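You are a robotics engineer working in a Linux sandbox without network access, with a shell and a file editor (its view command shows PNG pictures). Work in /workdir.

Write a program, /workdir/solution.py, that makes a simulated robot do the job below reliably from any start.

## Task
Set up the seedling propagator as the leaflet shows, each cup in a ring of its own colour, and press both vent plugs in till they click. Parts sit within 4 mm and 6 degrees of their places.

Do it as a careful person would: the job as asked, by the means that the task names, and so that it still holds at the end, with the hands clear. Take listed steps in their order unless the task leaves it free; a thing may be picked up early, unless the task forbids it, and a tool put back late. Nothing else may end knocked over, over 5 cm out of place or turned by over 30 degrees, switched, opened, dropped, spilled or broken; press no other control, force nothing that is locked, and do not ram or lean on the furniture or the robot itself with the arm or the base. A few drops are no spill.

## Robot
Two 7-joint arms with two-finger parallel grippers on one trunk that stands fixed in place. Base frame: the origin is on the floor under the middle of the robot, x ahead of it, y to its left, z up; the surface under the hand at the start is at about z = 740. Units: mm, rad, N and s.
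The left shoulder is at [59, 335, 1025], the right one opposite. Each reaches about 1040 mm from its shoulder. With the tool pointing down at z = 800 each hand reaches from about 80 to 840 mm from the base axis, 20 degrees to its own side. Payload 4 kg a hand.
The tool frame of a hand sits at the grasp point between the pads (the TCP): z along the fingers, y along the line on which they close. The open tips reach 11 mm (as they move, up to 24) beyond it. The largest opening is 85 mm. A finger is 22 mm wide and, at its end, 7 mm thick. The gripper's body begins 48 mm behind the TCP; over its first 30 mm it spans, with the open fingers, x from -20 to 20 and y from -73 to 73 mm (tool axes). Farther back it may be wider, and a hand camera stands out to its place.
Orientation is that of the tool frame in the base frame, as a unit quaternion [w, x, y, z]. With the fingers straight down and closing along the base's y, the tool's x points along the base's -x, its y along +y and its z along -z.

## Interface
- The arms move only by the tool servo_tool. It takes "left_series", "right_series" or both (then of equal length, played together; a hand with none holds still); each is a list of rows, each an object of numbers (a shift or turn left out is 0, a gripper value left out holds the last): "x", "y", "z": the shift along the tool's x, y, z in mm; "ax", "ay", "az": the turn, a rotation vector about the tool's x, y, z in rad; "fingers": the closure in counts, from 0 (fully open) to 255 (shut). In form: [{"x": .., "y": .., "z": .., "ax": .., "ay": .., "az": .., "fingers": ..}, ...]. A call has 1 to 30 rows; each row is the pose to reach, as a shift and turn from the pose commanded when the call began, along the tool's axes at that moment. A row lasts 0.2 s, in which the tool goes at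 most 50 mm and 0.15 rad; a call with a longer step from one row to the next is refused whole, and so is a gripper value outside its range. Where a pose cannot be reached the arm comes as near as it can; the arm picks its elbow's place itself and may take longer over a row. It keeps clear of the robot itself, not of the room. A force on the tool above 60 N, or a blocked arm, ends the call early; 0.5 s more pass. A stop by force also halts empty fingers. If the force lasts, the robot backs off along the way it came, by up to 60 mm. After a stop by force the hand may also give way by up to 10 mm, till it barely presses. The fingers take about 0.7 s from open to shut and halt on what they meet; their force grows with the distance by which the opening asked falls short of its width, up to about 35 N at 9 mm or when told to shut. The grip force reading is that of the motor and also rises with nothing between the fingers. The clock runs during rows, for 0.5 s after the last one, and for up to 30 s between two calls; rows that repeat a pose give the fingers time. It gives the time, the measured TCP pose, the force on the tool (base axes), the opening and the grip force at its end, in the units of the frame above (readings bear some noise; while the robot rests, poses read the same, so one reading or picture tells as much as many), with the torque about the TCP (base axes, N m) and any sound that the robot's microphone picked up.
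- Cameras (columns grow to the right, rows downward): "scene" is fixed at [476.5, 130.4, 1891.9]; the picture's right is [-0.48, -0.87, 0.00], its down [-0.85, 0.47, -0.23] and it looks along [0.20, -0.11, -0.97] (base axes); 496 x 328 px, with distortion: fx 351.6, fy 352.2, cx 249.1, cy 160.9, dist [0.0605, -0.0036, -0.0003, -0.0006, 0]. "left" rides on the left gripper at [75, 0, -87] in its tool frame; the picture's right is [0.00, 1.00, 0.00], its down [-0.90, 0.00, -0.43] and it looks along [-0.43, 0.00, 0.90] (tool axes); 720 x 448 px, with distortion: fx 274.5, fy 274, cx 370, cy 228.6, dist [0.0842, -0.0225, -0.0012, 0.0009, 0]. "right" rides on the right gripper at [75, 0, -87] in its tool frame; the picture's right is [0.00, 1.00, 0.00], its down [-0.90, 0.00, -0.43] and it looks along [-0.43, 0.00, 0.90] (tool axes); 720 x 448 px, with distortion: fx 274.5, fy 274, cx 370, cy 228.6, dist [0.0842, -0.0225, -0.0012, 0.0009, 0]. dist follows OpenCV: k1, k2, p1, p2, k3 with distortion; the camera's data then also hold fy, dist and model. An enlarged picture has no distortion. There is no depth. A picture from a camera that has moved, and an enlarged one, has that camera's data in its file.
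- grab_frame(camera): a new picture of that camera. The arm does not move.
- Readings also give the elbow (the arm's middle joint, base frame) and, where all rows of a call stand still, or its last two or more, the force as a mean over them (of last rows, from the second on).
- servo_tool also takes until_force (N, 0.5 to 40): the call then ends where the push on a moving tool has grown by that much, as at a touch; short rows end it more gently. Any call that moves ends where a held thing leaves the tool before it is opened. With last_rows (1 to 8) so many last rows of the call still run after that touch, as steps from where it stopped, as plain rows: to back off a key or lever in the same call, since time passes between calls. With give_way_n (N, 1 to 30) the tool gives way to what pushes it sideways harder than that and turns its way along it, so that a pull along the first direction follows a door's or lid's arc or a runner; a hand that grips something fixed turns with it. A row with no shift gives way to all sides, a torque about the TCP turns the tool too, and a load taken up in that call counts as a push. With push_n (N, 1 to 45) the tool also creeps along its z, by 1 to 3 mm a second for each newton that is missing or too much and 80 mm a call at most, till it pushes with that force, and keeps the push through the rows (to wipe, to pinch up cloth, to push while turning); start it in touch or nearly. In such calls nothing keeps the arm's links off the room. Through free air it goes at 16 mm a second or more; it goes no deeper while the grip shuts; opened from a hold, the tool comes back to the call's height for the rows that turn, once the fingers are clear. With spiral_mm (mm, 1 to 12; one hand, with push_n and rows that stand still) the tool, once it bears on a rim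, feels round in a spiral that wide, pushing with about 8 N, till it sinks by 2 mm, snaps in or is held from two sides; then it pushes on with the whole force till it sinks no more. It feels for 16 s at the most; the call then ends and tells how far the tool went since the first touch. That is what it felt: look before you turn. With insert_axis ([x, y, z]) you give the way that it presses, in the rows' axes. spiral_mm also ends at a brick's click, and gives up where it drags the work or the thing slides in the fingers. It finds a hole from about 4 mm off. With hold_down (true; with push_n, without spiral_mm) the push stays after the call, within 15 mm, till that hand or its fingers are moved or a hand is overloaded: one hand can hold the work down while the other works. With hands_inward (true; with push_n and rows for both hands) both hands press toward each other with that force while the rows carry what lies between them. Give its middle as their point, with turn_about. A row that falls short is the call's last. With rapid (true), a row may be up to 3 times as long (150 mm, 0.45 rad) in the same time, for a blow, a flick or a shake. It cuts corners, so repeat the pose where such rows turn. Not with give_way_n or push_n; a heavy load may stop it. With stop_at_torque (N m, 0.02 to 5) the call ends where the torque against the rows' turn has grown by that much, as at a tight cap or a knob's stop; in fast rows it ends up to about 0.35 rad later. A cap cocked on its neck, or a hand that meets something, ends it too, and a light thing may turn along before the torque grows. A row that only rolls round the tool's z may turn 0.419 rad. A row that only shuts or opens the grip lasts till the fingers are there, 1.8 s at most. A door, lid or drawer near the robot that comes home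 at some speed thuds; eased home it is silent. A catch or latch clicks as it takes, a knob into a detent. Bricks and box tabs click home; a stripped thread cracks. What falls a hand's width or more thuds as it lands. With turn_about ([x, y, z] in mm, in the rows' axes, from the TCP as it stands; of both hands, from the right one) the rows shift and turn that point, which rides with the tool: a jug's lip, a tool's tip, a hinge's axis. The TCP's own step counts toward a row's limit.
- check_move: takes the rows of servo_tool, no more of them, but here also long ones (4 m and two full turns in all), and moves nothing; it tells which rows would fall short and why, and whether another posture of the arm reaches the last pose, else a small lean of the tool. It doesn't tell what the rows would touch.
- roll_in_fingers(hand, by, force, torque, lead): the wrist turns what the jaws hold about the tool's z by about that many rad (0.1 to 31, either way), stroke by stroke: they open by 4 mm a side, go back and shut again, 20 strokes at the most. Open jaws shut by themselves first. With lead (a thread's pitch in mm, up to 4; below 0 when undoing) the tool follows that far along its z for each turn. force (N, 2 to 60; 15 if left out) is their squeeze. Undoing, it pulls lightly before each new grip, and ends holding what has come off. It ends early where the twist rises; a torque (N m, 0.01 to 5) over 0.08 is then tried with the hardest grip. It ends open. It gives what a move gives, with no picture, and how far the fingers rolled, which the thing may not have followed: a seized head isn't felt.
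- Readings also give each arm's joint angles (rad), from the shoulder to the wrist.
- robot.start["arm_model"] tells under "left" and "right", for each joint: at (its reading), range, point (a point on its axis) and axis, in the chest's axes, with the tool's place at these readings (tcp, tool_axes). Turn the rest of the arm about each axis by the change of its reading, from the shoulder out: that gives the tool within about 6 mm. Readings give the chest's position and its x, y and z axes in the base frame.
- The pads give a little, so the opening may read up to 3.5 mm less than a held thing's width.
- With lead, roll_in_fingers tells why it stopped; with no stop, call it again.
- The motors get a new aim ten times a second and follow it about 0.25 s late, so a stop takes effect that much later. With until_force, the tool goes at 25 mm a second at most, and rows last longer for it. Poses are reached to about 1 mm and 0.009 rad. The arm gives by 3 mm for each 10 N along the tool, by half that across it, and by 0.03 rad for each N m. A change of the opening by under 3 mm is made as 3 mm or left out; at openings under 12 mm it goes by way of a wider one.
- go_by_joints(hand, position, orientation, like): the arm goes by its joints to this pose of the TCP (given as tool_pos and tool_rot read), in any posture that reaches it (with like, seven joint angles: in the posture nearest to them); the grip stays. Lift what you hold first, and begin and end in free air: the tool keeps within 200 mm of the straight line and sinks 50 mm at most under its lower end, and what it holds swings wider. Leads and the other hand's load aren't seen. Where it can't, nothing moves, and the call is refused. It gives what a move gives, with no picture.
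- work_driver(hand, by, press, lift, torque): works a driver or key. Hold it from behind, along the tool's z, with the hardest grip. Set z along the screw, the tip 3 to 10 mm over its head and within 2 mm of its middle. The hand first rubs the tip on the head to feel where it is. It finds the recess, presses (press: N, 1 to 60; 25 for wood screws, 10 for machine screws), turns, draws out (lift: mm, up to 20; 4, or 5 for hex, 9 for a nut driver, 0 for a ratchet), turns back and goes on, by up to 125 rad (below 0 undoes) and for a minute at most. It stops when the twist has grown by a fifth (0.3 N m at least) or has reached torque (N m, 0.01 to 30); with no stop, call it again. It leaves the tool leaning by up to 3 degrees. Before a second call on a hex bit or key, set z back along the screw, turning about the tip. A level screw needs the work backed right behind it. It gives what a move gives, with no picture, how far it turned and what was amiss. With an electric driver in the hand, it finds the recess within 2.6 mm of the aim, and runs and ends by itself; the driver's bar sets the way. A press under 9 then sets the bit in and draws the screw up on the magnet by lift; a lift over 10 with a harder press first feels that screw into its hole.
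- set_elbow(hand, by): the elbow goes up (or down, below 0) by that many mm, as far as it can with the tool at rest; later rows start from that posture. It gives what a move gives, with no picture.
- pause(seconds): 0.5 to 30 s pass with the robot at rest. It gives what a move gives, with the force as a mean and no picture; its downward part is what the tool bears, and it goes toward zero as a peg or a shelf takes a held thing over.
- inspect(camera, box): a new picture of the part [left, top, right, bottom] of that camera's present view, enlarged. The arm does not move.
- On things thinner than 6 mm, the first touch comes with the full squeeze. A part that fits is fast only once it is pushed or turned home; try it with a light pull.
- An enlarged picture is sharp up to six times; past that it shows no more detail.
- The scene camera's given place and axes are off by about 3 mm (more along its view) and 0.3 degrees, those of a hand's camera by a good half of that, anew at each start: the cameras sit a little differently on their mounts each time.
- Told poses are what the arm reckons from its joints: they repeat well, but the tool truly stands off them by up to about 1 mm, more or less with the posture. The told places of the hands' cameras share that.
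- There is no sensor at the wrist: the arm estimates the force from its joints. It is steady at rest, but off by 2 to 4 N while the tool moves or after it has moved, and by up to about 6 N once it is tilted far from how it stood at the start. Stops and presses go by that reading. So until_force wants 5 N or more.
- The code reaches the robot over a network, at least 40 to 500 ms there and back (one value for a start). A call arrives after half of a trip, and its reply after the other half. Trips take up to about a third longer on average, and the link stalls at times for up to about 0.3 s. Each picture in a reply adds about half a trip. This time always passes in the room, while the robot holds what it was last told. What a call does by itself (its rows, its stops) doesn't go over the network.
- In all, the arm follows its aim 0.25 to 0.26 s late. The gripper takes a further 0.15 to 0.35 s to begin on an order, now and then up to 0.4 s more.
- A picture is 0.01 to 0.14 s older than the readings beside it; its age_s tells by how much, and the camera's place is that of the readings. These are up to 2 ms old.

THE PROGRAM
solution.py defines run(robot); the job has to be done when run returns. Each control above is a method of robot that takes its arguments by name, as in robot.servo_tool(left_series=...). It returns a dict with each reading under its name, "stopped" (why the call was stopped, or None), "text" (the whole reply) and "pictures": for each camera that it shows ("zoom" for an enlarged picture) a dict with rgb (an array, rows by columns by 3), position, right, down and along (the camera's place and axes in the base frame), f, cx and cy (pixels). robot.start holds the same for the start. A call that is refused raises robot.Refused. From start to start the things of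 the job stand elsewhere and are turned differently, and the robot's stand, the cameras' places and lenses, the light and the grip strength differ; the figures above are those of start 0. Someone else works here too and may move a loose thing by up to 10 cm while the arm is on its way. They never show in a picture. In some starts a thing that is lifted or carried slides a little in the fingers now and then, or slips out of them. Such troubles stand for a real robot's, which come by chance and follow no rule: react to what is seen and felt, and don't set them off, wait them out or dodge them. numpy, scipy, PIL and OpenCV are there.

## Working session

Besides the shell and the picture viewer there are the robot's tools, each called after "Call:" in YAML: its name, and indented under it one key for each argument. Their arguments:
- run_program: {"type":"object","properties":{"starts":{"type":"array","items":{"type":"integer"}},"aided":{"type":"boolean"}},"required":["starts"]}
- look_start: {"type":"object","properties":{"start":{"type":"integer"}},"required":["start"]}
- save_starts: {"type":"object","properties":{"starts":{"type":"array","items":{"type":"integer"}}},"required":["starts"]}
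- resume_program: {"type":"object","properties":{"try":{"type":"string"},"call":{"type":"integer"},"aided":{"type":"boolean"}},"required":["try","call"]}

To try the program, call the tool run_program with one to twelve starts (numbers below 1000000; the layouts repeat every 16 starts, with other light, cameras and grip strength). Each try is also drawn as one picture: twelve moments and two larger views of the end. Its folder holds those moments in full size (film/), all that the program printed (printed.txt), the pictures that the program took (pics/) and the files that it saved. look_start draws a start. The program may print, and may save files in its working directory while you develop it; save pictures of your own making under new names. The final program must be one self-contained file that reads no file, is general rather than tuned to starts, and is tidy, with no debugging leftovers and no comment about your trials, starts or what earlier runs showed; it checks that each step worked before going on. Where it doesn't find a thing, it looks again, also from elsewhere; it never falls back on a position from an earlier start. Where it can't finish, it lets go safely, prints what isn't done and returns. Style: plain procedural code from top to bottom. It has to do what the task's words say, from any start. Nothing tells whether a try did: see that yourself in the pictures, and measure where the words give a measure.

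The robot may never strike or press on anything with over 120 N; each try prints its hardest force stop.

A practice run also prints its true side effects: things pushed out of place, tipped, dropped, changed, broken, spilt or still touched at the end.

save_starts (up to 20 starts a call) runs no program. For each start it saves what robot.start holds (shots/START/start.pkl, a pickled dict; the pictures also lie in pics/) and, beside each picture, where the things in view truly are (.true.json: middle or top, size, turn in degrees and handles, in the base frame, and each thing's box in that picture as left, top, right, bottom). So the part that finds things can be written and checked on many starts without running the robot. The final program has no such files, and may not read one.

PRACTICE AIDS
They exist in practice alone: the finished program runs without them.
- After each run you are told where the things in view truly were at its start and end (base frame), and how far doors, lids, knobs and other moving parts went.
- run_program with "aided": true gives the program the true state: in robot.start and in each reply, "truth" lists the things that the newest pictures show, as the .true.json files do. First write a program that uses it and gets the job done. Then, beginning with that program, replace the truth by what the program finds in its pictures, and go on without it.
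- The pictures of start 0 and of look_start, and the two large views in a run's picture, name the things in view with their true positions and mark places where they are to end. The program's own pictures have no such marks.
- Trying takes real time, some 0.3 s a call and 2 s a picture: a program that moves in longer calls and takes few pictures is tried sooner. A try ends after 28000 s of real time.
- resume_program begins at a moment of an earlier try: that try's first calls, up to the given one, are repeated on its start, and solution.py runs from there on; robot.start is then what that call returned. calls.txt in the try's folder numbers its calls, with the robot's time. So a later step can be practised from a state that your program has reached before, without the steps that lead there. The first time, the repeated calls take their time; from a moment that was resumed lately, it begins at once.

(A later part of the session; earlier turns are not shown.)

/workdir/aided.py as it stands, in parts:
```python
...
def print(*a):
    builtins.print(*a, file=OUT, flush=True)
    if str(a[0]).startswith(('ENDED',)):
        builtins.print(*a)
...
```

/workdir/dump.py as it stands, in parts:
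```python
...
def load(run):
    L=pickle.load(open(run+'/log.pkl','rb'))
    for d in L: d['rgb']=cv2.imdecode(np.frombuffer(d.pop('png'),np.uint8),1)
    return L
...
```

```bash
cd /workdir; cat aided.py
```

```text
import pickle
import cv2
import numpy as np
from scipy.spatial.transform import Rotation

TABLE = 740.0
SHOULDER = {'left': np.array([59.0, 335.0, 1025.0]), 'right': np.array([59.0, -335.0, 1025.0])}
SIDE = {'left': 1, 'right': -1}
WRIST = 309.5
REACH = 718.0
SOCKETS = [(-99, 62.5), (99, 62.5), (-99, -62.5), (99, -62.5)]
RINGS = [(-66, 42), (0, 42), (66, 42), (-66, -42), (0, -42), (66, -42)]
RING_COL = ['red', 'white', 'yellow', 'yellow', 'white', 'red']
GRIP = {'leg': dict(width=15, low=17, ahead=4, wide=38, squeeze=255, r=11, h=45),
        'cup': dict(width=45, low=35.5, ahead=3, wide=63, squeeze=None, r=23, h=85),
        'plug': dict(width=26, low=6.5, ahead=3, wide=46, squeeze=255, r=13, h=19)}
S = {}
import builtins
OUT = open('log.txt', 'w')
def print(*a):
    builtins.print(*a, file=OUT, flush=True)
    if str(a[0]).startswith(('ENDED',)):
        builtins.print(*a)
LOG = []


def counts(width):
    return int(round(np.interp(width, [0, 8.8, 18.3, 35.3, 52.3, 68.5, 85], [255, 230, 200, 150, 100, 50, 0])))


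def axes(az, tilt):
    return Rotation.from_euler('ZY', [az, -tilt], degrees=True).as_matrix() @ np.diag([1.0, -1.0, -1.0])


def unit(az):
    return np.array([np.cos(np.radians(az)), np.sin(np.radians(az)), 0.0])


def up(h):
    return np.array([0.0, 0.0, h])


def wrap(a, period=360.0):
    return (a + period / 2) % period - period / 2


def tip(width):
    return np.sqrt(57.5 ** 2 - (width / 2 - 5.7) ** 2) - 33.0


def grip_tcp(foot, az, tilt, g):
    edge = np.asarray(foot, float) + up(g['low']) - g['ahead'] * unit(az)
    return edge - axes(az, tilt) @ [-11.0, 0.0, tip(g['width'])]


def stretch(hand, p, az, tilt):
    return np.linalg.norm(p - WRIST * axes(az, tilt)[:, 2] - SHOULDER[hand])


def tool_points(width):
    y0, zt, pts = width / 2, tip(width), []
    for back, half, thick in ((0, 11, 7), (9, 11, 9), (18, 11, 13), (28, 13, 18), (38, 14, 24), (50, 19, 32), (62, 20, 32)):
        for x in (-half, 0, half):
            for y in np.linspace(y0, y0 + thick, 2 if thick < 15 else 3):
                pts += [(x, y, zt - back), (x, -y, zt - back)]
    for z in (-55, -68):
        pts += [(x, y, z) for x in (-20, 20) for y in np.linspace(-1, 1, 11) * max(y0 + 31, 58)]
    for z in np.arange(-78, -311, -16):
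        r = 40 if z > -130 else 48
        pts += [(r * np.cos(a), (64 if z > -90 else 48) * np.sin(a), z) for a in np.linspace(0, 2 * np.pi, 20, endpoint=False)]
    pts += [(x, y, z) for x in (55, 75, 100) for y in (-22, 0, 22) for z in (-80, -125)]
    return np.array(pts, float)


def local(pose, pts):
    c, s, _ = unit(pose[2])
    d = np.asarray(pts, float)[..., :2] - pose[:2]
    return np.stack([d[..., 0] * c + d[..., 1] * s, d[..., 1] * c - d[..., 0] * s], -1)


def place(pose, uv, h=0.0):
    return np.r_[pose[:2], TABLE + h] + uv[0] * unit(pose[2]) + uv[1] * unit(pose[2] + 90)


def block(pose, half_u, half_v, top, radius=0.0):
    return (pose[0], pose[1], pose[2], half_u, half_v, radius, TABLE + top)


def obstacles(skip=()):
    W = S['world']
    b = W['base']
    out = [block(b, 130, 95, 18)]
    out += [block((*place(b, (0, v))[:2], b[2]), 130, 1.5, 30) for v in (-93.5, 93.5)]
    out += [block((*place(b, (u, 0))[:2], b[2]), 1.5, 95, 30) for u in (-128.5, 128.5)]
    out += [block((*place(b, (72, 180 + v + 100))[:2], b[2]), 220, 100, 50 + v * 1.7) for v in (0, 30, 60, 90, 120)]
    out += [block((*place(b, (705, 0))[:2], b[2]), 100, 2000, 2000)]
    if 'deck' not in skip:
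        d = W['deck']
        out += [block(d, 110, 75, d[3] + 4), block(d, 25, 3, d[3] + 32)]
    if 'dome' not in skip:
        d = W['dome']
        out += [block(d, 125, 90, d[3] + 105), block(d, 30, 6, d[3] + 131)]
    for t in W['small']:
        if not any(t is k for k in skip):
            pose, z = (*t['foot'][:2], 0), t['foot'][2] - TABLE
            if t['kind'] == 'cup':
                out += [block(pose, 0, 0, z + 50, 22.5), block(pose, 0, 0, z + 85, 18)]
            else:
                out.append(block(pose, 0, 0, z + GRIP[t['kind']]['h'], GRIP[t['kind']]['r']))
    return np.array(out, float)


def clearance(pts, obs):
    c, s = np.cos(np.radians(obs[:, 2])), np.sin(np.radians(obs[:, 2]))
    dx, dy = pts[:, None, 0] - obs[:, 0], pts[:, None, 1] - obs[:, 1]
    du = np.maximum(np.abs(dx * c + dy * s) - obs[:, 3], 0)
    dv = np.maximum(np.abs(dy * c - dx * s) - obs[:, 4], 0)
    side = np.maximum(np.hypot(du, dv) - obs[:, 5], 0)
    return np.hypot(side, np.maximum(pts[:, None, 2] - obs[:, 6], 0)).min()


def pose_cost(hand, p, az, tilt, width, obs, lift):
    far = max(stretch(hand, p, az, tilt), stretch(hand, p + up(lift), az, tilt))
    if far > REACH or stretch(hand, p, az, tilt) < 300:
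        return np.inf
    wrist = p - WRIST * axes(az, tilt)[:, 2] - SHOULDER[hand]
    turn = abs(wrap(az - np.degrees(np.arctan2(wrist[1], wrist[0]))))
    if turn > 125:
        return np.inf
    pts = p + tool_points(width) @ axes(az, tilt).T
    gap = clearance(pts, obs)
    return turn / 30 + max(far - 680, 0) / 15 + max(12 - gap, 0) * 0.5 + max(2 - gap, 0) * 20


def best_az(hand, foot, tilt, g, width, obs, lift):
    d = foot - SHOULDER[hand]
    radial = np.degrees(np.arctan2(d[1], d[0]))
    return min((pose_cost(hand, grip_tcp(foot, az, tilt, g), az, tilt, width, obs, lift), az)
               for az in radial + np.arange(-90, 91, 10))


def plan_round(thing, goal):
    g = GRIP[thing['kind']]
    obs = obstacles([thing])
    plans = []
    for hand in SIDE:
        for tilt in (25, 30, 35, 40, 45, 50, 55):
            c0, a0 = best_az(hand, thing['foot'], tilt, g, g['wide'], obs, 130)
            c1, a1 = best_az(hand, goal, tilt, g, g['width'] + 8, obs, 80)
            plans.append((c0 + c1 + abs(tilt - 35) / 6, hand, tilt, a0, a1))
    return min(plans)


KNOWN = {'stopped', 'text', 't', 'chest position', 'chest axes', 'truth', 'pictures'}


def note(r, hand, tag):
    extra = [(k, r[k]) for k in r if k not in KNOWN and not k.startswith(('left_', 'right_')) and 'allow' not in k]
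    err = (np.array(r[hand + '_tool_pos']) - S[hand]['p']).round(1)
    print('  %.0f %s %s err%s F%s w%.1f g%.0f q6 %.2f' % (r['t'], tag, hand[0], err.tolist(), r[hand + '_ft_force'], r[hand + '_gripper_width'], r[hand + '_grip_force'], r[hand + '_joint angles'][5]), (r['stopped'] or '')[:150], [e for e in extra if not e[0].startswith('stopped')] or '')
    watch(r)


def watch(r):
    S['truth'] = r.get('truth', [])
    seen = S.setdefault('seen', {})
    held = S.get('held')
    hk = held if isinstance(held, str) else held and held['kind']
    for t in S['truth']:
        c = np.array(t['centre'])
        hs = [h for h in SIDE if h in S and np.linalg.norm(c - measured(h)[0]) < 80 and hk and t['name'].endswith(hk)]
        if hs and S.get('carrying'):
            p, R = measured(hs[0])
            rel = R.T @ (c - p)
            if S.get('rel') is None:
                S['rel'] = (rel, t['tilt'])
            elif np.linalg.norm(rel - S['rel'][0]) > 2.2 and np.linalg.norm(rel - S['rel'][0]) < 30 or (np.linalg.norm(rel - S['rel'][0]) < 10 and abs(t['tilt'] - S['rel'][1]) > 2):
                print('SLID', t['name'], S['reply']['t'], 'tool frame', (rel - S['rel'][0]).round(1), 'tilt', t['tilt'], 'yaw', t['yaw'])
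                S['rel'] = (rel, t['tilt'])


def measured(hand):
    r = S['reply']
    w, x, y, z = r[hand + '_tool_rot']
    return np.array(r[hand + '_tool_pos']), Rotation.from_quat([x, y, z, w]).as_matrix()


def play(hand, poses, fingers=None, tag='', **options):
    arm = S[hand]
    for first in range(0, len(poses), 30):
        rows = []
        part = poses[first:first + 30]
        for p, R in part:
            shift = arm['R'].T @ (p - arm['p'])
            turn = Rotation.from_matrix(arm['R'].T @ R).as_rotvec()
            rows.append(dict(zip(('x', 'y', 'z', 'ax', 'ay', 'az'), map(float, np.r_[shift, turn]))))
            if fingers is not None:
                rows[-1]['fingers'] = fingers
        r = S['reply'] = S['robot'].servo_tool(**{hand + '_series': rows}, **options)
        arm['p'], arm['R'] = part[-1]
        note(r, hand, tag)
        if not r['stopped'] and len(poses) <= first + 30 and np.linalg.norm(measured(hand)[0] - arm['p']) > 1.3:
            S['reply'] = S['robot'].pause(seconds=0.5)
            note(S['reply'], hand, ' settle')
        p, R = measured(hand)
        if r['stopped'] or np.linalg.norm(p - arm['p']) > (1.5 if len(poses) <= first + 30 else 8):
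            arm['p'], arm['R'] = p, R
        if r['stopped']:
            break
    return r


def path(p0, az0, tilt0, p1, az1, tilt1, step=35.0):
    n = int(max(1, np.ceil(np.linalg.norm(p1 - p0) / step + abs(az1 - az0) / 12 * 0.5), np.ceil(np.hypot(az1 - az0, tilt1 - tilt0) / 7)))
    w0, w1 = p0 - WRIST * axes(az0, tilt0)[:, 2], p1 - WRIST * axes(az1, tilt1)[:, 2]
    out = []
    for f in np.linspace(0, 1, n + 1)[1:]:
        R = axes(az0 + f * (az1 - az0), tilt0 + f * (tilt1 - tilt0))
        p = w0 + f * (w1 - w0) + WRIST * R[:, 2]
        p[2] = p0[2] + f * (p1[2] - p0[2])
        out.append((p, R))
    return out


def go(hand, *stops, fingers=None, step=35.0, hold=1, tag='go', **options):
    arm = S[hand]
    poses, now = [], (arm['p'], arm['az'], arm['tilt'])
    for stop in stops:
        if not isinstance(stop, tuple):
            stop = (stop, now[1], now[2])
        poses += path(*now, *stop, step)
        now = stop
    arm['az'], arm['tilt'] = now[1:]
    return play(hand, poses + [poses[-1]] * hold, fingers, tag, **options)


def fingers(hand, c):
    arm = S[hand]
    return play(hand, [(arm['p'], arm['R'])], c, 'fingers')


def travel(hand, p, az, tilt, load=None, skip=(), fingers=None, margin=15):
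    arm = S[hand]
    obs = obstacles(skip)
    pts = tool_points(85 if load is None else S['reply'][hand + '_gripper_width'])[::3]
    if load is not None:
        pts = np.vstack([pts, load])
    for z in np.arange(max(arm['p'][2], p[2]), 1100, 15):
        a, b = np.r_[arm['p'][:2], z], np.r_[p[:2], z]
        if all(clearance(q + pts @ R.T, obs) > margin for q, R in path(a, arm['az'], arm['tilt'], b, az, tilt, 15)):
            break
    while p[2] < z and clearance(p + pts @ axes(az, tilt).T, obs) < margin * 0.6:
        p = p + up(5)
    stops = [s for s in (a if z > arm['p'][2] + 1 else None, (b, az, tilt), p if z > p[2] + 1 else None) if s is not None]
    return go(hand, *stops, fingers=fingers, hold=2, tag='travel z%.0f' % z)


def park(hand):
    arm = S[hand]
    p = np.array([480.0, 370.0 * SIDE[hand], 1000.0])
    if np.linalg.norm(arm['p'] - p) > 20:
        travel(hand, p, 0, 25, fingers=0)


def other(hand):
    return 'left' if hand == 'right' else 'right'


def project(pic, P):
    P = np.atleast_2d(P) - pic['position']
    z = P @ pic['along']
    x, y = P @ pic['right'] / z, P @ pic['down'] / z
    if 'dist' in pic:
        k1, k2, p1, p2, k3 = pic['dist']
        r2 = x * x + y * y
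        g = 1 + r2 * (k1 + r2 * (k2 + r2 * k3))
        x, y = x * g + 2 * p1 * x * y + p2 * (r2 + 2 * x * x), y * g + p1 * (r2 + 2 * y * y) + 2 * p2 * x * y
    return np.c_[pic['cx'] + pic['f'] * x, pic['cy'] + pic.get('fy', pic['f']) * y]


def record(hand, pic, r, tag):
    watch(r)
    d = {k: v for k, v in pic.items() if k != 'rgb'}
    p, R = measured(hand)
    d.update(png=cv2.imencode('.png', pic['rgb'])[1].tobytes(), truth=r.get('truth'), tag=tag, hand=hand, p=p, R=R, width=S['reply'][hand + '_gripper_width'], az=S[hand]['az'], tilt=S[hand]['tilt'])
    LOG.append(d)
    return pic


def snap(hand, tag):
    r = S['robot'].grab_frame(camera=hand)
    return record(hand, r['pictures'][hand], r, tag)


def zoom(hand, P, k, tag):
    p, R = measured(hand)
    pic = dict(S['robot'].start['pictures'][hand])
    p0, R0 = S['start'][hand]
    M = R @ R0.T
    pic.update(position=p + M @ (pic['position'] - p0), right=M @ pic['right'], down=M @ pic['down'], along=M @ pic['along'])
    H, W = pic['rgb'].shape[:2]
    u, v = project(pic, P)[0]
    w, h = W / k / 2, H / k / 2
    u, v = np.clip(u, w, W - w), np.clip(v, h, H - h)
    r = S['robot'].inspect(camera=hand, box=[int(u - w), int(v - h), int(u + w), int(v + h)])
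    return record(hand, r['pictures']['zoom'], r, tag)


def update_from_truth():
    W = S['world']
    for t in S['truth']:
        kind = t['name'].split()[-1]
        if kind == 'leaflet':
            continue
        foot = np.array([t['centre'][0], t['centre'][1], t['foot_top_z'][0]])
        if kind in ('base', 'deck', 'dome'):
            new = np.array([foot[0], foot[1], t['yaw'], foot[2] - TABLE])
            if kind in W and np.linalg.norm(new[:2] - W[kind][:2]) > 4 and S.get('held') != kind:
                print('MOVED', kind, W[kind], new, S['reply']['t'])
            W[kind] = new
        else:
            colour = t['name'].split()[0] if kind == 'cup' else None
            same = [k for k in W['small'] if k['kind'] == kind and k['colour'] == colour]
            near = min(same, key=lambda k: np.linalg.norm(k['foot'] - foot), default=None)
            if near is not None and (np.linalg.norm(near['foot'] - foot) < 20 or len(same) >= (4 if kind == 'leg' else 2)):
                if np.linalg.norm(near['foot'] - foot) > 4 and S.get('held') is not near:
                    print('MOVED', kind, near['foot'], foot, t['tilt'], S['reply']['t'])
                near['foot'] = foot
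                near['tilt'] = t['tilt']
            else:
                W['small'].append(dict(kind=kind, colour=colour, foot=foot, done=False, tilt=t['tilt']))


def true_of(kind, near):
    c = [t for t in S['truth'] if t['name'].endswith(kind)]
    if not c:
        return None
    return min(c, key=lambda t: np.linalg.norm(np.array(t['centre']) - near))


def survey():
    for hand in SIDE:
        park(other(hand))
        s = SIDE[hand]
        for p, az, tilt in (((520, 350 * s - 40, 1020), 0, 27), ((740, 350 * s - 40, 1050), 0, 42), ((560, 60 * s - 40, 1020), 0, 30)):
            go(hand, (np.array(p, float), az, tilt), hold=2)
            snap(hand, 'survey')
            update_from_truth()
        park(hand)


def cyl(foot, r, h, p, R):
    pts = [foot + r * unit(a) + up(z) for a in range(0, 360, 45) for z in (0, h / 2)] + [foot]
    return (np.array(pts) - p) @ R


def look_pose(hand, p, az, tilt):
    while stretch(hand, p, az, tilt) > REACH:
        p = p - 10 * unit(az)
    return p


def move_round(thing, goal_of):
    kind = thing['kind']
    g = GRIP[kind]
    for attempt in range(4):
        cost, hand, tilt, a0, a1 = plan_round(thing, goal_of())
        print(kind, thing['colour'], thing['foot'], '->', goal_of().round(1), 'plan', round(cost, 1), hand, tilt, round(a0), round(a1))
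        park(other(hand))
        was = thing['foot'].copy()
        travel(hand, look_pose(hand, grip_tcp(was, a0, tilt, g) + up(110) - 30 * unit(a0), a0, tilt), a0, tilt, fingers=0)
        snap(hand, 'look ' + kind)
        update_from_truth()
        if np.linalg.norm(thing['foot'] - was) < 8:
            break
    p = grip_tcp(thing['foot'], a0, tilt, g)
    go(hand, p + up(80), p + up(g['h'] - g['low'] + 5), fingers=counts(g['wide']), hold=0)
    go(hand, p, step=10, until_force=8, tag='down')
    snap(hand, 'at ' + kind)
    was = thing['foot'].copy()
    update_from_truth()
    if np.linalg.norm(thing['foot'] - was) > 8:
        go(hand, p + up(100))
        return False
    S['held'] = thing
    fingers(hand, g['squeeze'] or counts(g['width'] - 4))
    S['carrying'], S['rel'] = True, None
    watch(S['reply'])
    load = cyl(thing['foot'], g['r'], g['h'], p, axes(a0, tilt))
    goal = goal_of()
    q = grip_tcp(goal, a1, tilt, g)
    r = go(hand, p + up(40), step=15, tag='lift')
    if not r['stopped']:
        r = travel(hand, q + up(50) - (55 if kind == 'cup' else 40) * unit(a1), a1, tilt, load, [thing])
    def lost(r):
        if 'left' in (r['stopped'] or '').split('hand)')[-1] or r[hand + '_gripper_width'] < g['width'] - 3.5 or r[hand + '_grip_force'] < 6:
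            S['carrying'] = False
            print('LOST', kind, r['t'], r['stopped'], r[hand + '_tool_pos'], r[hand + '_gripper_width'], r[hand + '_grip_force'], r.get('heard'))
            snap(hand, 'lost0')
            go(hand, S[hand]['p'] + up(80), fingers=0, hold=5)
            snap(hand, 'lost1')
            S['held'] = None
            update_from_truth()
            print('LOST at', thing)
            if thing['tilt'] > 10 or thing['foot'][2] > 741:
                thing['done'] = True
                raise SystemError('toppled')
            return True
    if lost(r):
        return False
    zoom(hand, goal + up(25) - 22 * unit(a1), 2.2, 'over ' + kind)
    pm, Rm = measured(hand)
    t = true_of(kind, pm)
    expect = goal + (pm - q)
    off = np.array([t['centre'][0], t['centre'][1], t['foot_top_z'][0]]) - expect
    print('  in hand off', off.round(1), 'tilt', t['tilt'])
    if np.linalg.norm(off) > 2.5:
        print('OFF', kind, off.round(1), t['tilt'])
        q = q - off
    r = go(hand, np.r_[q[:2], S[hand]['p'][2]], q + up(40 if kind == 'cup' else 14), step=20)
    if lost(r):
        return False
    r = go(hand, q - up(6), step=4, until_force=5, hold=0, tag='set')
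    if lost(r):
        return False
    print('  short of seat by', round(measured(hand)[0][2] - q[2], 1))
    S['carrying'] = False
    fingers(hand, counts(g['width'] + 8))
    go(hand, S[hand]['p'] + up(70), step=20)
    go(hand, look_pose(hand, q + up(100) - 30 * unit(a1), a1, tilt), fingers=0, hold=3)
    if kind == 'cup':
        snap(hand, 'after ' + kind)
    else:
        zoom(hand, goal + up(20), 3, 'after ' + kind)
    t = true_of(kind, goal)
    if kind == 'plug':
        top = np.array([t['centre'][0], t['centre'][1], t['foot_top_z'][1]])
        q = grip_tcp(top, a1, tilt, dict(width=0, low=0, ahead=0))
        go(hand, q + up(50), q + up(6), fingers=255, hold=3)
        F0 = np.array(S['reply'][hand + '_ft_force'])
        r = go(hand, q - up(8), step=3, until_force=5, hold=0, tag='touch')
        print('  touch at', measured(hand)[0] - q)
        for i in range(14):
            F = np.array(r[hand + '_ft_force']) - F0
            arm = S[hand]
            d = up(-4) - 1.2 * unit(a1) + 0.2 * np.r_[F[:2], 0]
            r = S['reply'] = S['robot'].servo_tool(**{hand + '_series': [dict(zip('xyz', map(float, arm['R'].T @ d * k / 2))) for k in (1, 2)]})
            arm['p'] = arm['p'] + d
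            print('  press', (measured(hand)[0] - q).round(1), (np.array(r[hand + '_ft_force']) - F0).round(1), r.get('heard'), r['stopped'])
            if r.get('heard') or r['stopped'] or r[hand + '_ft_force'][2] > 46:
                break
        go(hand, q + up(10), step=12)
        go(hand, look_pose(hand, q + up(90) - 30 * unit(a1), a1, tilt), fingers=0, hold=3)
        zoom(hand, goal + up(20), 3, 'pressed ' + kind)
        t = true_of(kind, goal)
    print('  RESULT', kind, (np.array([t['centre'][0], t['centre'][1], t['foot_top_z'][0]]) - goal).round(1), t['tilt'])
    thing['foot'] = goal
    S['held'] = None
    thing['done'] = True
    return True


BIG = {'deck': dict(length=50, thick=6, low=7.5, half=(110, 75), seat=38, top=32),
       'dome': dict(length=60, thick=12, low=108.5, half=(125, 90), seat=18, top=131)}


def big_grip(kind, turn):
    b = BIG[kind]
    width = b['length'] if turn % 180 else b['thick']
    return dict(width=width, low=b['low'], ahead=2 if turn % 180 else 6, wide=width + 20)


def outline(kind, pose, z=0):
    hu, hv = BIG[kind]['half']
    uv = [(u, v) for u in np.linspace(-hu, hu, 11) for v in np.linspace(-hv, hv, 9)]
    return np.array([place(pose, k, z) for k in uv])


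def big_cost(kind, hand, pose, turn, tilt, obs, lift, ref=None):
    g = big_grip(kind, turn)
    az = wrap(pose[2] + turn)
    return pose_cost(hand, grip_tcp(place(pose, (0, 0), pose[3]), az, tilt, g), az, tilt, g['wide'], obs, lift)


def plan_direct(kind, pose, goal, obs):
    plans = []
    for hand in SIDE:
        for tilt in range(25, 66, 5):
            for turn in (0, 90, 180, 270):
                c0 = big_cost(kind, hand, pose, turn, tilt, obs, 90)
                if np.isfinite(c0):
                    for flip in (0, 180):
                        end = goal + [0, 0, flip, 0]
                        plans.append((c0 + big_cost(kind, hand, end, turn, tilt, obs, 90) + abs(tilt - 38) / 6, hand, tilt, turn, tuple(end)))
    return min(plans, default=(np.inf,))


def plan_relay(kind, pose, goal, obs):
    b = S['world']['base']
    spots = []
    for u in np.arange(-480, 481, 30):
        for v in np.arange(-160, 200, 30):
            for yaw in range(0, 180, 15):
                spot = np.array([*place(b, (u, v))[:2], yaw, 0])
                pts = outline(kind, spot)
                loc = local(b, pts)
                if np.abs(loc[:, 0]).max() < 585 and loc[:, 1].min() > -265 and clearance(pts, obs) > 20:
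                    spots.append(spot)
    spots.sort(key=lambda s: np.linalg.norm(s[:2] - pose[:2]) / 100 + abs(wrap(s[2] - goal[2], 180)) / 30)
    best = (np.inf,)
    for spot in spots[:150]:
        second = plan_direct(kind, spot, goal, obs)[0]
        if np.isfinite(second):
            first = plan_direct(kind, pose, spot, obs)
            if first[0] + second < best[0]:
                best = (first[0] + second,) + first[1:]
            if best[0] < 10:
                break
    return best


def move_big(kind):
    W, B = S['world'], BIG[kind]
    for attempt in range(4):
        goal = np.r_[W['base'][:3], B['seat']]
        obs = obstacles([kind])
        plan = plan_direct(kind, W[kind], goal, obs)
        final = plan[0] < 7.5 or (np.isfinite(plan[0]) and S.get('relayed') == kind)
        if not final:
            plan = plan_relay(kind, W[kind], goal, obs)
            S['relayed'] = kind
        print(kind, W[kind], 'final' if final else 'relay', plan)
        cost, hand, tilt, turn, end = plan
        end = np.array(end)
        g = big_grip(kind, turn)
        park(other(hand))
        was = W[kind].copy()
        a0, a1 = wrap(was[2] + turn), wrap(end[2] + turn)
        travel(hand, look_pose(hand, grip_tcp(place(was, (0, 0), was[3]), a0, tilt, g) + up(130) - 70 * unit(a0), a0, tilt), a0, tilt, fingers=0)
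        snap(hand, 'look ' + kind)
        update_from_truth()
        if np.linalg.norm(W[kind] - was) < 8:
            break
    p = grip_tcp(place(W[kind], (0, 0), W[kind][3]), a0, tilt, g)
    go(hand, p + up(80), p + up(30), fingers=counts(g['wide']), hold=0)
    go(hand, p, step=10, until_force=8, tag='down')
    snap(hand, 'at ' + kind)
    was = W[kind].copy()
    update_from_truth()
    if np.linalg.norm(W[kind] - was) > 8:
        go(hand, p + up(100))
        return False
    S['held'] = kind
    fingers(hand, 255)
    S['carrying'], S['rel'] = True, None
    watch(S['reply'])
    load = (outline(kind, W[kind], W[kind][3]) - p) @ axes(a0, tilt)
    q = grip_tcp(place(end, (0, 0), end[3]), a1, tilt, g)
    r = go(hand, p + up(20), step=10, tag='lift')
    if not r['stopped']:
        r = travel(hand, q + up({'deck': 30, 'dome': 90}[kind] if final else 20) - (60 * unit(a1) if final and kind == 'deck' else 0), a1, tilt, load, [kind], margin=12)
    snap(hand, 'over ' + kind)
    t = true_of(kind, q)
    if r['stopped'] or r[hand + '_gripper_width'] < g['width'] - 3.5:
        print('LOST', kind, r['t'], r['stopped'], r[hand + '_tool_pos'], r[hand + '_gripper_width'], r[hand + '_grip_force'], r.get('heard'), t)
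        S['carrying'], S['held'] = False, None
        go(hand, S[hand]['p'] + up(80), fingers=0, hold=5)
        snap(hand, 'lost1')
        update_from_truth()
        if W[kind][3] > 1:
            raise SystemError('lost')
        return False
    pm, Rm = measured(hand)
    off = np.array([t['centre'][0], t['centre'][1], t['foot_top_z'][0]]) - (place(end, (0, 0), end[3]) + pm - q)
    print('  in hand off', off.round(1), 'tilt', t['tilt'], 'yaw', wrap(t['yaw'] - end[2], 180))
    if np.linalg.norm(off) > 2.5:
        print('OFF', kind, off.round(1), t['tilt'])
        q = q - off
    go(hand, np.r_[q[:2], S[hand]['p'][2]], q + up(20), step=15, hold=2)
    snap(hand, 'near ' + kind)
    r = go(hand, q - up(5), step=3, until_force=7, hold=0, tag='set')
    print('  short of seat by', round(measured(hand)[0][2] - q[2], 1))
    S['carrying'] = False
    fingers(hand, counts(g['width'] + 12))
    go(hand, S[hand]['p'] + up(50), step=20)
    go(hand, look_pose(hand, q + up(120) - 70 * unit(a1), a1, tilt), fingers=0, hold=3)
    snap(hand, 'after ' + kind)
    update_from_truth()
    t = true_of(kind, q)
    print('  RESULT', kind, (W[kind] - end).round(1), t['tilt'])
    S['held'] = None
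    return final


def job():
    W = S['world']
    survey()
    print(W)
    for uv in SOCKETS:
        def goal():
            return place(W['base'], uv, 4)
        while True:
            legs = [t for t in W['small'] if t['kind'] == 'leg' and not t['done']]
            leg = max(legs, key=lambda t: -uv[0] * t['foot'][1])
            if move_round(leg, goal):
                break
    while not move_big('deck'):
        pass
    order = sorted(range(6), key=lambda i: -round(place(W['deck'], RINGS[i])[0] / 20))
    for i in order:
        def goal():
            return place(W['base'], RINGS[i], 9) if abs(wrap(W['deck'][2] - W['base'][2])) < 90 else place(W['base'], -np.array(RINGS[i]), 9)
        while True:
            cups = [t for t in W['small'] if t['colour'] == RING_COL[i] and not t['done']]
            if move_round(min(cups, key=lambda t: plan_round(t, goal())[0]), goal):
                break
    while not move_big('dome'):
        pass
    for u in (-75, 75):
        def goal():
            return place(W['dome'], (u, 0), W['dome'][3] + 111 - 3.5)
        while True:
            plugs = [t for t in W['small'] if t['kind'] == 'plug' and not t['done']]
            if move_round(min(plugs, key=lambda t: plan_round(t, goal())[0]), goal):
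                break
    for hand in SIDE:
        park(hand)


def run(robot):
    S.update(robot=robot, reply=robot.start, world=dict(small=[]), start={})
    for hand in SIDE:
        p, R = S['start'][hand] = measured(hand)
        S[hand] = dict(p=p, R=R, az=-180.0 * SIDE[hand], tilt=0.0)
    try:
        for hand in SIDE:
            p = np.array([480.0, 300.0 * SIDE[hand], 1020.0])
            go(hand, (p, -150.0 * SIDE[hand], 0.0), (p, 0.0, 0.0), (np.array([480.0, 370.0 * SIDE[hand], 1000.0]), 0.0, 25.0))
        job()
    except SystemError as e:
        print('ENDED', e)
        snap('left', 'end')
        snap('right', 'end')
    finally:
        pickle.dump(LOG, open('log.pkl', 'wb'))
```

```bash
cd /workdir; cat src/vt.py src/t2.py src/t3.py src/t4.py src/t5.py src/t6.py dump.py layouts.py plantest.py mont.py; python3 layouts.py | cut -c1-400 | head -40
```

```text
import sys; sys.path.insert(0,'/workdir')
import numpy as np, cv2, time
from dump import load, montage
np.set_printoptions(precision=1,suppress=True,linewidth=220)
exec(open('/workdir/src/a_head.py').read()+open('/workdir/src/b_vision.py').read())
RUNS=['008_start0','010_start2','010_start3','010_start6','010_start13']
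def prep(run):
    L=load('/workdir/runs/'+run)
    tint={h:table_tint([d for d in L if d['hand']==h and d['tag']=='survey'][:3]) for h in SIDE}
    for d in L: d['tint']=tint[d['hand']]
    return L
def dev(d):
    return develop(dict(d),d['tint'],d['p'],d['R'],d['width'])
def tp(t): return np.array([t['centre'][0],t['centre'][1],t['yaw'],t['foot_top_z'][0]-TABLE])
def truths(ds,kind):
    out={}
    for d in ds:
        for t in d['truth']:
            if t['name'].endswith(kind): out[tuple(t['centre'])]=t
    return list(out.values())
exec(open('/workdir/src/vt.py').read())
for run in RUNS:
    L=prep(run); ds=[d for d in L if d['tag']=='survey']; pics=[dev(d) for d in ds]; print(run,len(pics))
    for kind,n,yaws in (('base',1,range(0,180,3)),('deck',1,range(0,180,3)),('dome',1,range(0,180,2)),('leaflet',1,range(-130,-49,2)),('cup',6,(0,)),('plug',2,(0,)),('leg',4,(0,))):
        t0=time.time(); m=find(pics,kind,yaws=yaws,most=n+2); T=truths(ds if kind!='leaflet' else L[:12],kind); out=[]
        for s,p in m:
            q=p.copy()
            if kind=='leaflet': q[:2]=place(p,(0,96))[:2]
            t=min(T,key=lambda t:apart(tp(t),q)); e=apart(tp(t),q)
            txt='%.2f/%.0f'%(s,e)
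            if n==1 and e<30: txt+='/%.0fdeg'%wrap(p[2]-t['yaw'],180)
            if kind=='cup' and e<10: txt+=':'+('ok' if colour_at(pics,np.array([place(p,uv,46) for uv in circle(22,24)]))==t['name'].split()[0] else 'BAD')
            out.append(txt)
        print('  ',kind,' '.join(out),'%.1fs'%(time.time()-t0))
exec(open('/workdir/src/vt.py').read())
ims=[]
for run in RUNS:
    L=prep(run); ds=[d for d in L if d['tag']=='survey']; pics=[dev(d) for d in ds]
    for p in pics: p['lit']=np.clip(p['levelled'][...,1],0,1.2)/1.2; p['top']=p['table']*ramp(p['levelled'][...,1],0.62,0.75)
    row=[plan_view(pics,k,0,GRID_X,GRID_Y)[0][::-1,::-1] for k in ('lit','top')]
    ims+= [np.dstack([(r*255).astype(np.uint8)]*3) for r in row]
    out=[]
    for s,p in find(pics,'cup',most=6):
        t=min(truths(ds,'cup'),key=lambda t:apart(tp(t),p))
        pts=np.array([place(p,uv,h) for h,r in ((46,22),(38,22),(25,15)) for uv in circle(r,16)])
        sh=[np.mean([plan for plan in [sample(pic[c],pixels(pic,pts[None])).sum() for pic in pics]])*len(pics)/sum(sample(pic['free'],pixels(pic,pts[None])).sum() for pic in pics) for c in('red','yellow')]
        out.append('%s %.2f %.2f'%(t['name'][:3],*sh))
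    print(run,out)
montage(ims,['']*10,2,'pics/m0.png',0.8)
exec(open('/workdir/src/vt.py').read())
kinds=sys.argv[1].split(',')
for run in RUNS[1:]:
    L=prep(run); print(run)
    for i,d in enumerate(L):
        w=d['tag'].split()
        if len(w)<2 or w[1] not in kinds or w[0] not in('look','at','over','after','near'): continue
        kind=w[1]; pic=dev(d); T=truths([d],kind)
        if not T: continue
        t=min(T,key=lambda t:np.linalg.norm(np.array(t['centre'])-d['p']-(0 if w[0] not in('look','after') else 30*unit(d['az'])-up(110))))
        p0=tp(t); big=kind in('deck','dome')
        s,p=find([pic],kind,p0[3],p0,25,yaws=p0[2]+np.arange(-6,7,2) if big else (0,))[0]
        m,q=fit(pic,kind,p0+[1,-1,0,0] if w[0]=='over' else p,6,levels=big)
        txt='%s %s find %.2f %s fit %.2f %s'%(w[0],d['hand'][0],s,(p-p0)[:2],m,(q-p0)[[0,1,2,3] if big else [0,1]])
        if w[0]=='over' and kind=='leg': m3,q3=fit(pic,'flange',q,1.5); txt+=' flange %.2f %s'%(m3,(q3-p0)[:2])
        if w[0] in('over','near') and not big:
            tk={'leg':'base','cup':'deck','plug':'dome'}[kind]; tt=tp(truths([d],tk)[0])
            if kind=='plug': tt=min([seat(tt,uv,0) for uv in VENTS],key=lambda v:apart(v,p0)); tk='vent'
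            m2,q2=fit(pic,tk,tt+[1.5,-1,0,0]); txt+=' target %.2f %s'%(m2,(q2-tt)[:3])
        if w[0]=='after' and big:
            tt=tp(truths([d],'base')[0]); m2,q2=fit(pic,'base',tt+[1.5,-1,0,0],levels=True); txt+=' base %.2f %s'%(m2,(q2-tt))
        print('  ',i,kind,txt)
exec(open('/workdir/src/vt.py').read())
ims=[];lab=[]
for run in RUNS[1:]:
    L=prep(run)
    for i in (6,7,8,10,11,12):
        d=L[i]; t=min(truths([d],'leg'),key=lambda t:np.linalg.norm(np.array(t['centre'])-d['p']-(0 if i not in(6,10) else 30*unit(d['az'])-up(110))))
        c=place(tp(t),(0,0),6); g=np.linspace(22,-22,240)
        P=c+g[:,None,None]*unit(d['az'])+g[None,:,None]*unit(d['az']+90)
        ims.append(sample(d['rgb'],pixels(d,P))); lab.append(d['tag'])
montage(ims,lab,6,'pics/m0.png')
exec(open('/workdir/src/vt.py').read())
np.set_printoptions(precision=2)
for run in RUNS[1:]:
    L=load('runs/'+run); E=[]
    for d in L:
        e=np.degrees(Rotation.from_matrix(d['R']@axes(d['az'],d['tilt']).T).as_rotvec()); E.append(e)
        if d['tag'] in('at dome','over dome','near dome'): print('   ',d['tag'],e)
    E=np.array(E); print(run,E.std(0),np.abs(E).max(0))
import pickle,sys,cv2,numpy as np
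def load(run):
    L=pickle.load(open(run+'/log.pkl','rb'))
    for d in L: d['rgb']=cv2.imdecode(np.frombuffer(d.pop('png'),np.uint8),1)
    return L
def montage(ims,labels,cols,out,scale=1.0):
    ims=[cv2.resize(i,None,fx=scale,fy=scale,interpolation=cv2.INTER_AREA) if scale!=1 else i for i in ims]
    H=max(i.shape[0] for i in ims); W=max(i.shape[1] for i in ims)
    rows=(len(ims)+cols-1)//cols
    m=np.zeros((rows*H,cols*W,3),np.uint8)
    for k,i in enumerate(ims):
        r,c=divmod(k,cols); m[r*H:r*H+i.shape[0],c*W:c*W+i.shape[1]]=i[...,::-1]
        cv2.putText(m,labels[k],(c*W+3,r*H+14),0,0.5,(255,0,255),1)
    cv2.imwrite(out,m)
if __name__=='__main__':
    import glob
    L=load(glob.glob('runs/'+sys.argv[1]+'*')[0])
    if len(sys.argv)==2: print([(i,d['tag']) for i,d in enumerate(L)])
    else:
        idx=[]
        for a in sys.argv[2:]:
            if ':' in a: x,y=a.split(':'); idx+=list(range(len(L)))[int(x or 0):int(y) if y else None]
            else: idx.append(int(a))
        n=len(idx); cols=2 if n<=4 else 3 if n<=12 else 4
        montage([L[i]['rgb'] for i in idx],['%d %s'%(i,L[i]['tag']) for i in idx],cols,'pics/m0.png',{2:1,3:0.7,4:0.5}[cols])
import json,numpy as np
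BASES={2:(773,5),3:(773,5),4:(823,-95),5:(773,-45),6:(773,-145),9:(823,5),11:(773,-95),13:(823,55)}
def layout(s):
    th={}
    for c in ['scene','left','right']:
        for t in json.load(open(f'/workdir/shots/{s}/pics/000_{c}.true.json'))['things']: th[(t['name'],tuple(t['centre']))]=t
    th=list(th.values())
    if s in BASES: th.append(dict(name='propagator base',centre=[*BASES[s],755],yaw=-90,foot_top_z=[740,770],tilt=0))
    return th
import numpy as np,time
from layouts import layout
import aided as A
for s in range(16):
    A.S.update(world=dict(small=[]),truth=layout(s)); A.update_from_truth(); W=A.S['world']; out=[]; t0=time.time()
    for uv in A.SOCKETS:
        legs=[t for t in W['small'] if t['kind']=='leg' and not t['done']]
        if not legs: continue
        leg=max(legs,key=lambda t:-uv[0]*t['foot'][1]); goal=A.place(W['base'],uv,4)
        p=A.plan_round(leg,goal); out.append('%s%d:%.0f'%(p[1][0],p[2],p[0])); leg['foot']=goal; leg['done']=True
    def big(kind):
        for k in range(3):
            goal=np.r_[W['base'][:3],A.BIG[kind]['seat']]; obs=A.obstacles([kind])
            p=A.plan_direct(kind,W[kind],goal,obs); fin=np.isfinite(p[0])
            if not fin: p=A.plan_relay(kind,W[kind],goal,obs)
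            if not np.isfinite(p[0]): out.append(kind+' FAIL'); W[kind]=goal; return
            out.append('%s %s%d t%d:%.0f%s'%(kind,p[1][0],p[2],p[3],p[0],'' if fin else str(np.round(p[4][:3]).astype(int).tolist()))); W[kind]=np.array(p[4])
            if fin: return
    big('deck')
    for i in sorted(range(6), key=lambda i: -round(A.place(W['deck'], A.RINGS[i])[0] / 20)):
        goal=A.place(W['deck'],A.RINGS[i],9)
        cups=[t for t in W['small'] if t['colour']==A.RING_COL[i] and not t['done']]
        c=min(cups,key=lambda t:A.plan_round(t,goal)[0]); p=A.plan_round(c,goal); out.append('%s%d:%.0f'%(p[1][0],p[2],p[0])); c['foot']=goal; c['done']=True
    big('dome')
    for u in (-75,75):
        goal=A.place(W['dome'],(u,0),124.5)
        c=min([t for t in W['small'] if t['kind']=='plug' and not t['done']],key=lambda t:A.plan_round(t,goal)[0]); p=A.plan_round(c,goal); out.append('%s%d:%.0f'%(p[1][0],p[2],p[0])); c['foot']=goal; c['done']=True
    print(s,' '.join(out),'%.0fs'%(time.time()-t0),flush=True)
import sys,cv2,numpy as np
# usage: mont.py out cols [r] files...
out=sys.argv[1]; cols=int(sys.argv[2]); fs=sys.argv[3:]
rot=False
if fs[0]=='r': rot=True; fs=fs[1:]
ims=[cv2.imread(f) for f in fs]
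if rot: ims=[i[::-1,::-1].copy() for i in ims]
H=max(i.shape[0] for i in ims); W=max(i.shape[1] for i in ims)
rows=(len(ims)+cols-1)//cols
m=np.zeros((rows*H,cols*W,3),np.uint8)
for k,i in enumerate(ims):
    r,c=divmod(k,cols); m[r*H:r*H+i.shape[0],c*W:c*W+i.shape[1]]=i
    cv2.putText(m,fs[k].split('/')[-1],(c*W+3,r*H+14),0,0.5,(255,0,255),1)
cv2.imwrite(out,m)
```

View /workdir/start0/pics/000_scene.png

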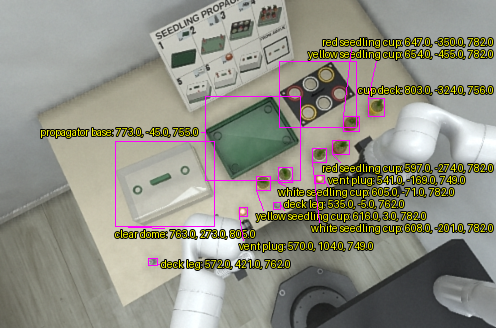

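```bash
cd /workdir; python3 dump.py 010_start13 0:6; python3 - <<'E'
import pickle
for s in (0,1,4):
    d=pickle.load(open(f'shots/{s}/start.pkl','rb'))
    print(s,{k:v for k,v in d.items() if k not in('pictures','arm_model','text','truth')})
print(d['text'][:1500])
print(d['arm_model'])
print({k:(v if k!='rgb' else v.shape) for k,v in d['pictures']['left'].items()})
E
head -30 runs/010_start1/log.txt | cut -c1-250; cat runs/010_start1/printed.txt | tail -8 | cut -c1-400; head -8 runs/010_start1/calls.txt | cut -c1-200
```

```text
0 {'stopped': None, 't': 0.0, 'left_tool_pos': [512.6, 181.2, 980.8], 'left_tool_rot': [0.0, 0.0, 1.0, 0.0], 'left_ft_force': [0.0, 0.0, 0.0], 'left_wrist_torque': [0.0, 0.0, 0.0], 'left_gripper_width': 85.3, 'left_grip_force': 0.0, 'left_joint angles': [-0.159, 0.572, -0.784, 1.47, 0.412, 1.269, 2.473], 'left_elbow': [280.0, 373.2, 1381.0], 'right_tool_pos': [498.5, -217.6, 980.3], 'right_tool_rot': [0.001, 0.0, 1.0, 0.0], 'right_ft_force': [0.0, 0.0, 0.0], 'right_wrist_torque': [0.0, 0.0, 0.0], 'right_gripper_width': 85.3, 'right_grip_force': 0.1, 'right_joint angles': [-0.368, 0.599, -1.016, 1.552, 0.524, 1.285, 2.421], 'right_elbow': [274.0, -421.9, 1375.1], 'chest position': [0.0, 0.1, 1024.7], 'chest axes': [[1.0, 0.0, 0.0], [0.0, 1.0, 0.0], [0.0, 0.0, 1.0]]}
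1 {'stopped': None, 't': 0.0, 'left_tool_pos': [518.9, 162.1, 981.7], 'left_tool_rot': [0.0, 0.0, 1.0, 0.0], 'left_ft_force': [0.0, 0.0, 0.0], 'left_wrist_torque': [0.0, 0.0, 0.0], 'left_gripper_width': 85.2, 'left_grip_force': 0.0, 'left_joint angles': [-0.086, 0.586, -0.735, 1.422, 0.396, 1.285, 2.464], 'left_elbow': [288.0, 356.0, 1378.0], 'right_tool_pos': [483.4, -334.1, 1003.1], 'right_tool_rot': [0.001, -0.001, 1.0, 0.0], 'right_ft_force': [0.0, 0.0, 0.0], 'right_wrist_torque': [0.0, 0.0, 0.0], 'right_gripper_width': 85.2, 'right_grip_force': 0.0, 'right_joint angles': [0.754, 0.476, 1.15, 1.651, -0.449, 1.309, -2.667], 'right_elbow': [210.0, -201.0, 1395.8], 'chest position': [-0.0, 0.1, 1024.8], 'chest axes': [[1.0, 0.0, 0.0], [0.0, 1.0, 0.0], [0.0, 0.0, 1.0]]}
4 {'stopped': None, 't': 0.0, 'left_tool_pos': [375.3, 23.3, 1005.8], 'left_tool_rot': [0.0, 0.0, 1.0, 0.0], 'left_ft_force': [0.0, 0.0, 0.0], 'left_wrist_torque': [0.0, 0.0, 0.0], 'left_gripper_width': 85.1, 'left_grip_force': 0.1, 'left_joint angles': [0.71, 0.351, -0.082, 1.56, 0.03, 1.23, 2.346], 'left_elbow': [173.0, 240.0, 1420.0], 'right_tool_pos': [559.2, -479.3, 993.5], 'right_tool_rot': [0.0, 0.0, 1.0, 0.0], 'right_ft_force': [0.0, 0.0, 0.0], 'right_wrist_torque': [0.0, 0.0, 0.0], 'right_gripper_width': 85.1, 'right_grip_force': 0.0, 'right_joint angles': [0.185, 0.644, 0.883, 1.316, -0.49, 1.403, -2.466], 'right_elbow': [313.8, -290.1, 1358.2], 'chest position': [0.0, 0.1, 1024.6], 'chest axes': [[1.0, 0.0, 0.0], [0.0, 1.0, 0.0], [0.0, 0.0, 1.0]]}
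t: 0.0
left_tool_pos: [375.3, 23.3, 1005.8]
left_tool_rot: [0.0, 0.0, 1.0, 0.0]
left_ft_force: [0.0, 0.0, 0.0]
left_wrist_torque: [0.0, 0.0, 0.0]
left_gripper_width: 85.1
left_grip_force: 0.1
left_joint angles: [0.71, 0.351, -0.082, 1.56, 0.03, 1.23, 2.346]
left_elbow: [173.0, 240.0, 1420.0]
right_tool_pos: [559.2, -479.3, 993.5]
right_tool_rot: [0.0, 0.0, 1.0, 0.0]
right_ft_force: [0.0, 0.0, 0.0]
right_wrist_torque: [0.0, 0.0, 0.0]
right_gripper_width: 85.1
right_grip_force: 0.0
right_joint angles: [0.185, 0.644, 0.883, 1.316, -0.49, 1.403, -2.466]
right_elbow: [313.8, -290.1, 1358.2]
chest position: [0.0, 0.1, 1024.6]
chest axes: [[1.0, 0.0, 0.0], [0.0, 1.0, 0.0], [0.0, 0.0, 1.0]]
{'left': {'at': [0.70965, 0.35133, -0.08203, 1.56067, 0.02967, 1.23028, 2.3452], 'range': [[-3.05433, 3.05433], [-2.19911, 2.19911], [-3.05433, 3.05433], [0.03491, 2.53073], [-3.05433, 3.05433], [-2.04204, 2.04204], [-3.05433, 3.05433]], 'point': [[60.0, 330.0, -128.4], [63.5, 334.1, 0.0], [122.6, 291.7, 197.5], [173.0, 240.1, 395.2], [305.9, 95.1, 325.9], [375.6, 23.5, 290.6], [375.5, 23.3, 123.1]], 'axis': [[0.0, 0.0, -1.0], [0.6516, 0.7586, 0.0], [0.2611, -0.2242, 0.9389], [0.7077, 0.7059, -0.0282], [0.6591, -0.6741, -0.3335], [0.715, 0.6992, -0.0002], [0.0001, -0.0005, -1.0]], 'slides': [False, False, False, False, False, False, False], 'tcp': [375.5, 23.3, -18.9], 'tool_axes': [[-1.0, 0.0002, -0.0001], [0.0002, 1.0, -0.0005], [0.0001, -0.0005, -1.0]]}, 'right': {'at': [0.185, 0.6442, 0.88314, 1.31528, -0.49026, 1.4029, -2.4658], 'range': [[-3.05433, 3.05433], [-2.19911, 2.19911], [-3.05433, 3.05433], [0.03491, 2.53073], [-3.05433, 3.05433], [-2.04204, 2.04204], [-3.05433, 3.05433]], 'point': [[60.0, -330.0, -128.4], [61.0, -335.3, 0.0], [186.4, -318.3, 168.2], [313.7, -290.4, 333.5], [477.2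, -414.2, 295.8], [558.8, -479.4, 278.1], [559.0, -479.3, 110.6]], 'axis': [[0.0, 0.0, 1.0], [-0.1839, 0.9829, 0.0], [-0.5904, -0.1104, -0.7996], [0.4906, 0.7376, -0.4641], [-0.7694, 0.6166, 0.1667], [0.6254, 0.7803, 0.0001], [-0.0004, 0.0001, 1.0]], 'slides': [False, False, False, False, False, False, False], 'tcp': [559.0, -479.3, -31.4], 'tool_axes': [[-1.0, -0.0001, -0.0004], [-0.0001, 1.0, -0.0001], [0.0004, -0.0001, -1.0]]}}
{'position': array([ 300.2,   22.9, 1093.2]), 'right': array([ 3.e-04,  1.e+00, -1.e-04]), 'down': array([ 9.037e-01, -3.000e-04,  4.281e-01]), 'along': array([ 4.281e-01, -2.000e-04, -9.037e-01]), 'f': 274.5, 'cx': 370.0, 'cy': 228.6, 'fy': 274.0, 'dist': array([ 0.0842, -0.0225, -0.0012,  0.0009,  0.    ]), 'model': 'radial', 'age_s': 0.103, 'rgb': (448, 720, 3)}
  7 go l err[0.3, -0.4, -0.2] F[0.0, -0.7, 0.5] w85.2 g0 q6 0.94  
  8 go l err[-0.5, 0.0, 0.5] F[0.3, -0.5, 0.3] w85.2 g0 q6 0.60  
  10 go r err[-2.9, 51.4, 14.7] F[3.2, 1.5, -0.2] w85.2 g0 q6 2.05  [('right hand out of reach, approached as far as the arm can', 'row 10 (row 10: joint 6, 7 at its end (1 is at the shoulder); short by 2.0 mm and 0.14 rad)')]
    r = S['reply'] = S['robot'].servo_tool(**{hand + '_series': rows}, **options)
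                     ~~~~~~~~~~~~~~~~~~~~~^^^^^^^^^^^^^^^^^^^^^^^^^^^^^^^^^^^^^^^
           ~~~~~~~~~~~~^^
Refused: row 1 steps farther than a row can; nothing moved
1 6.6 s servo_tool
2 7.8 s servo_tool
3 10.4 s servo_tool
```

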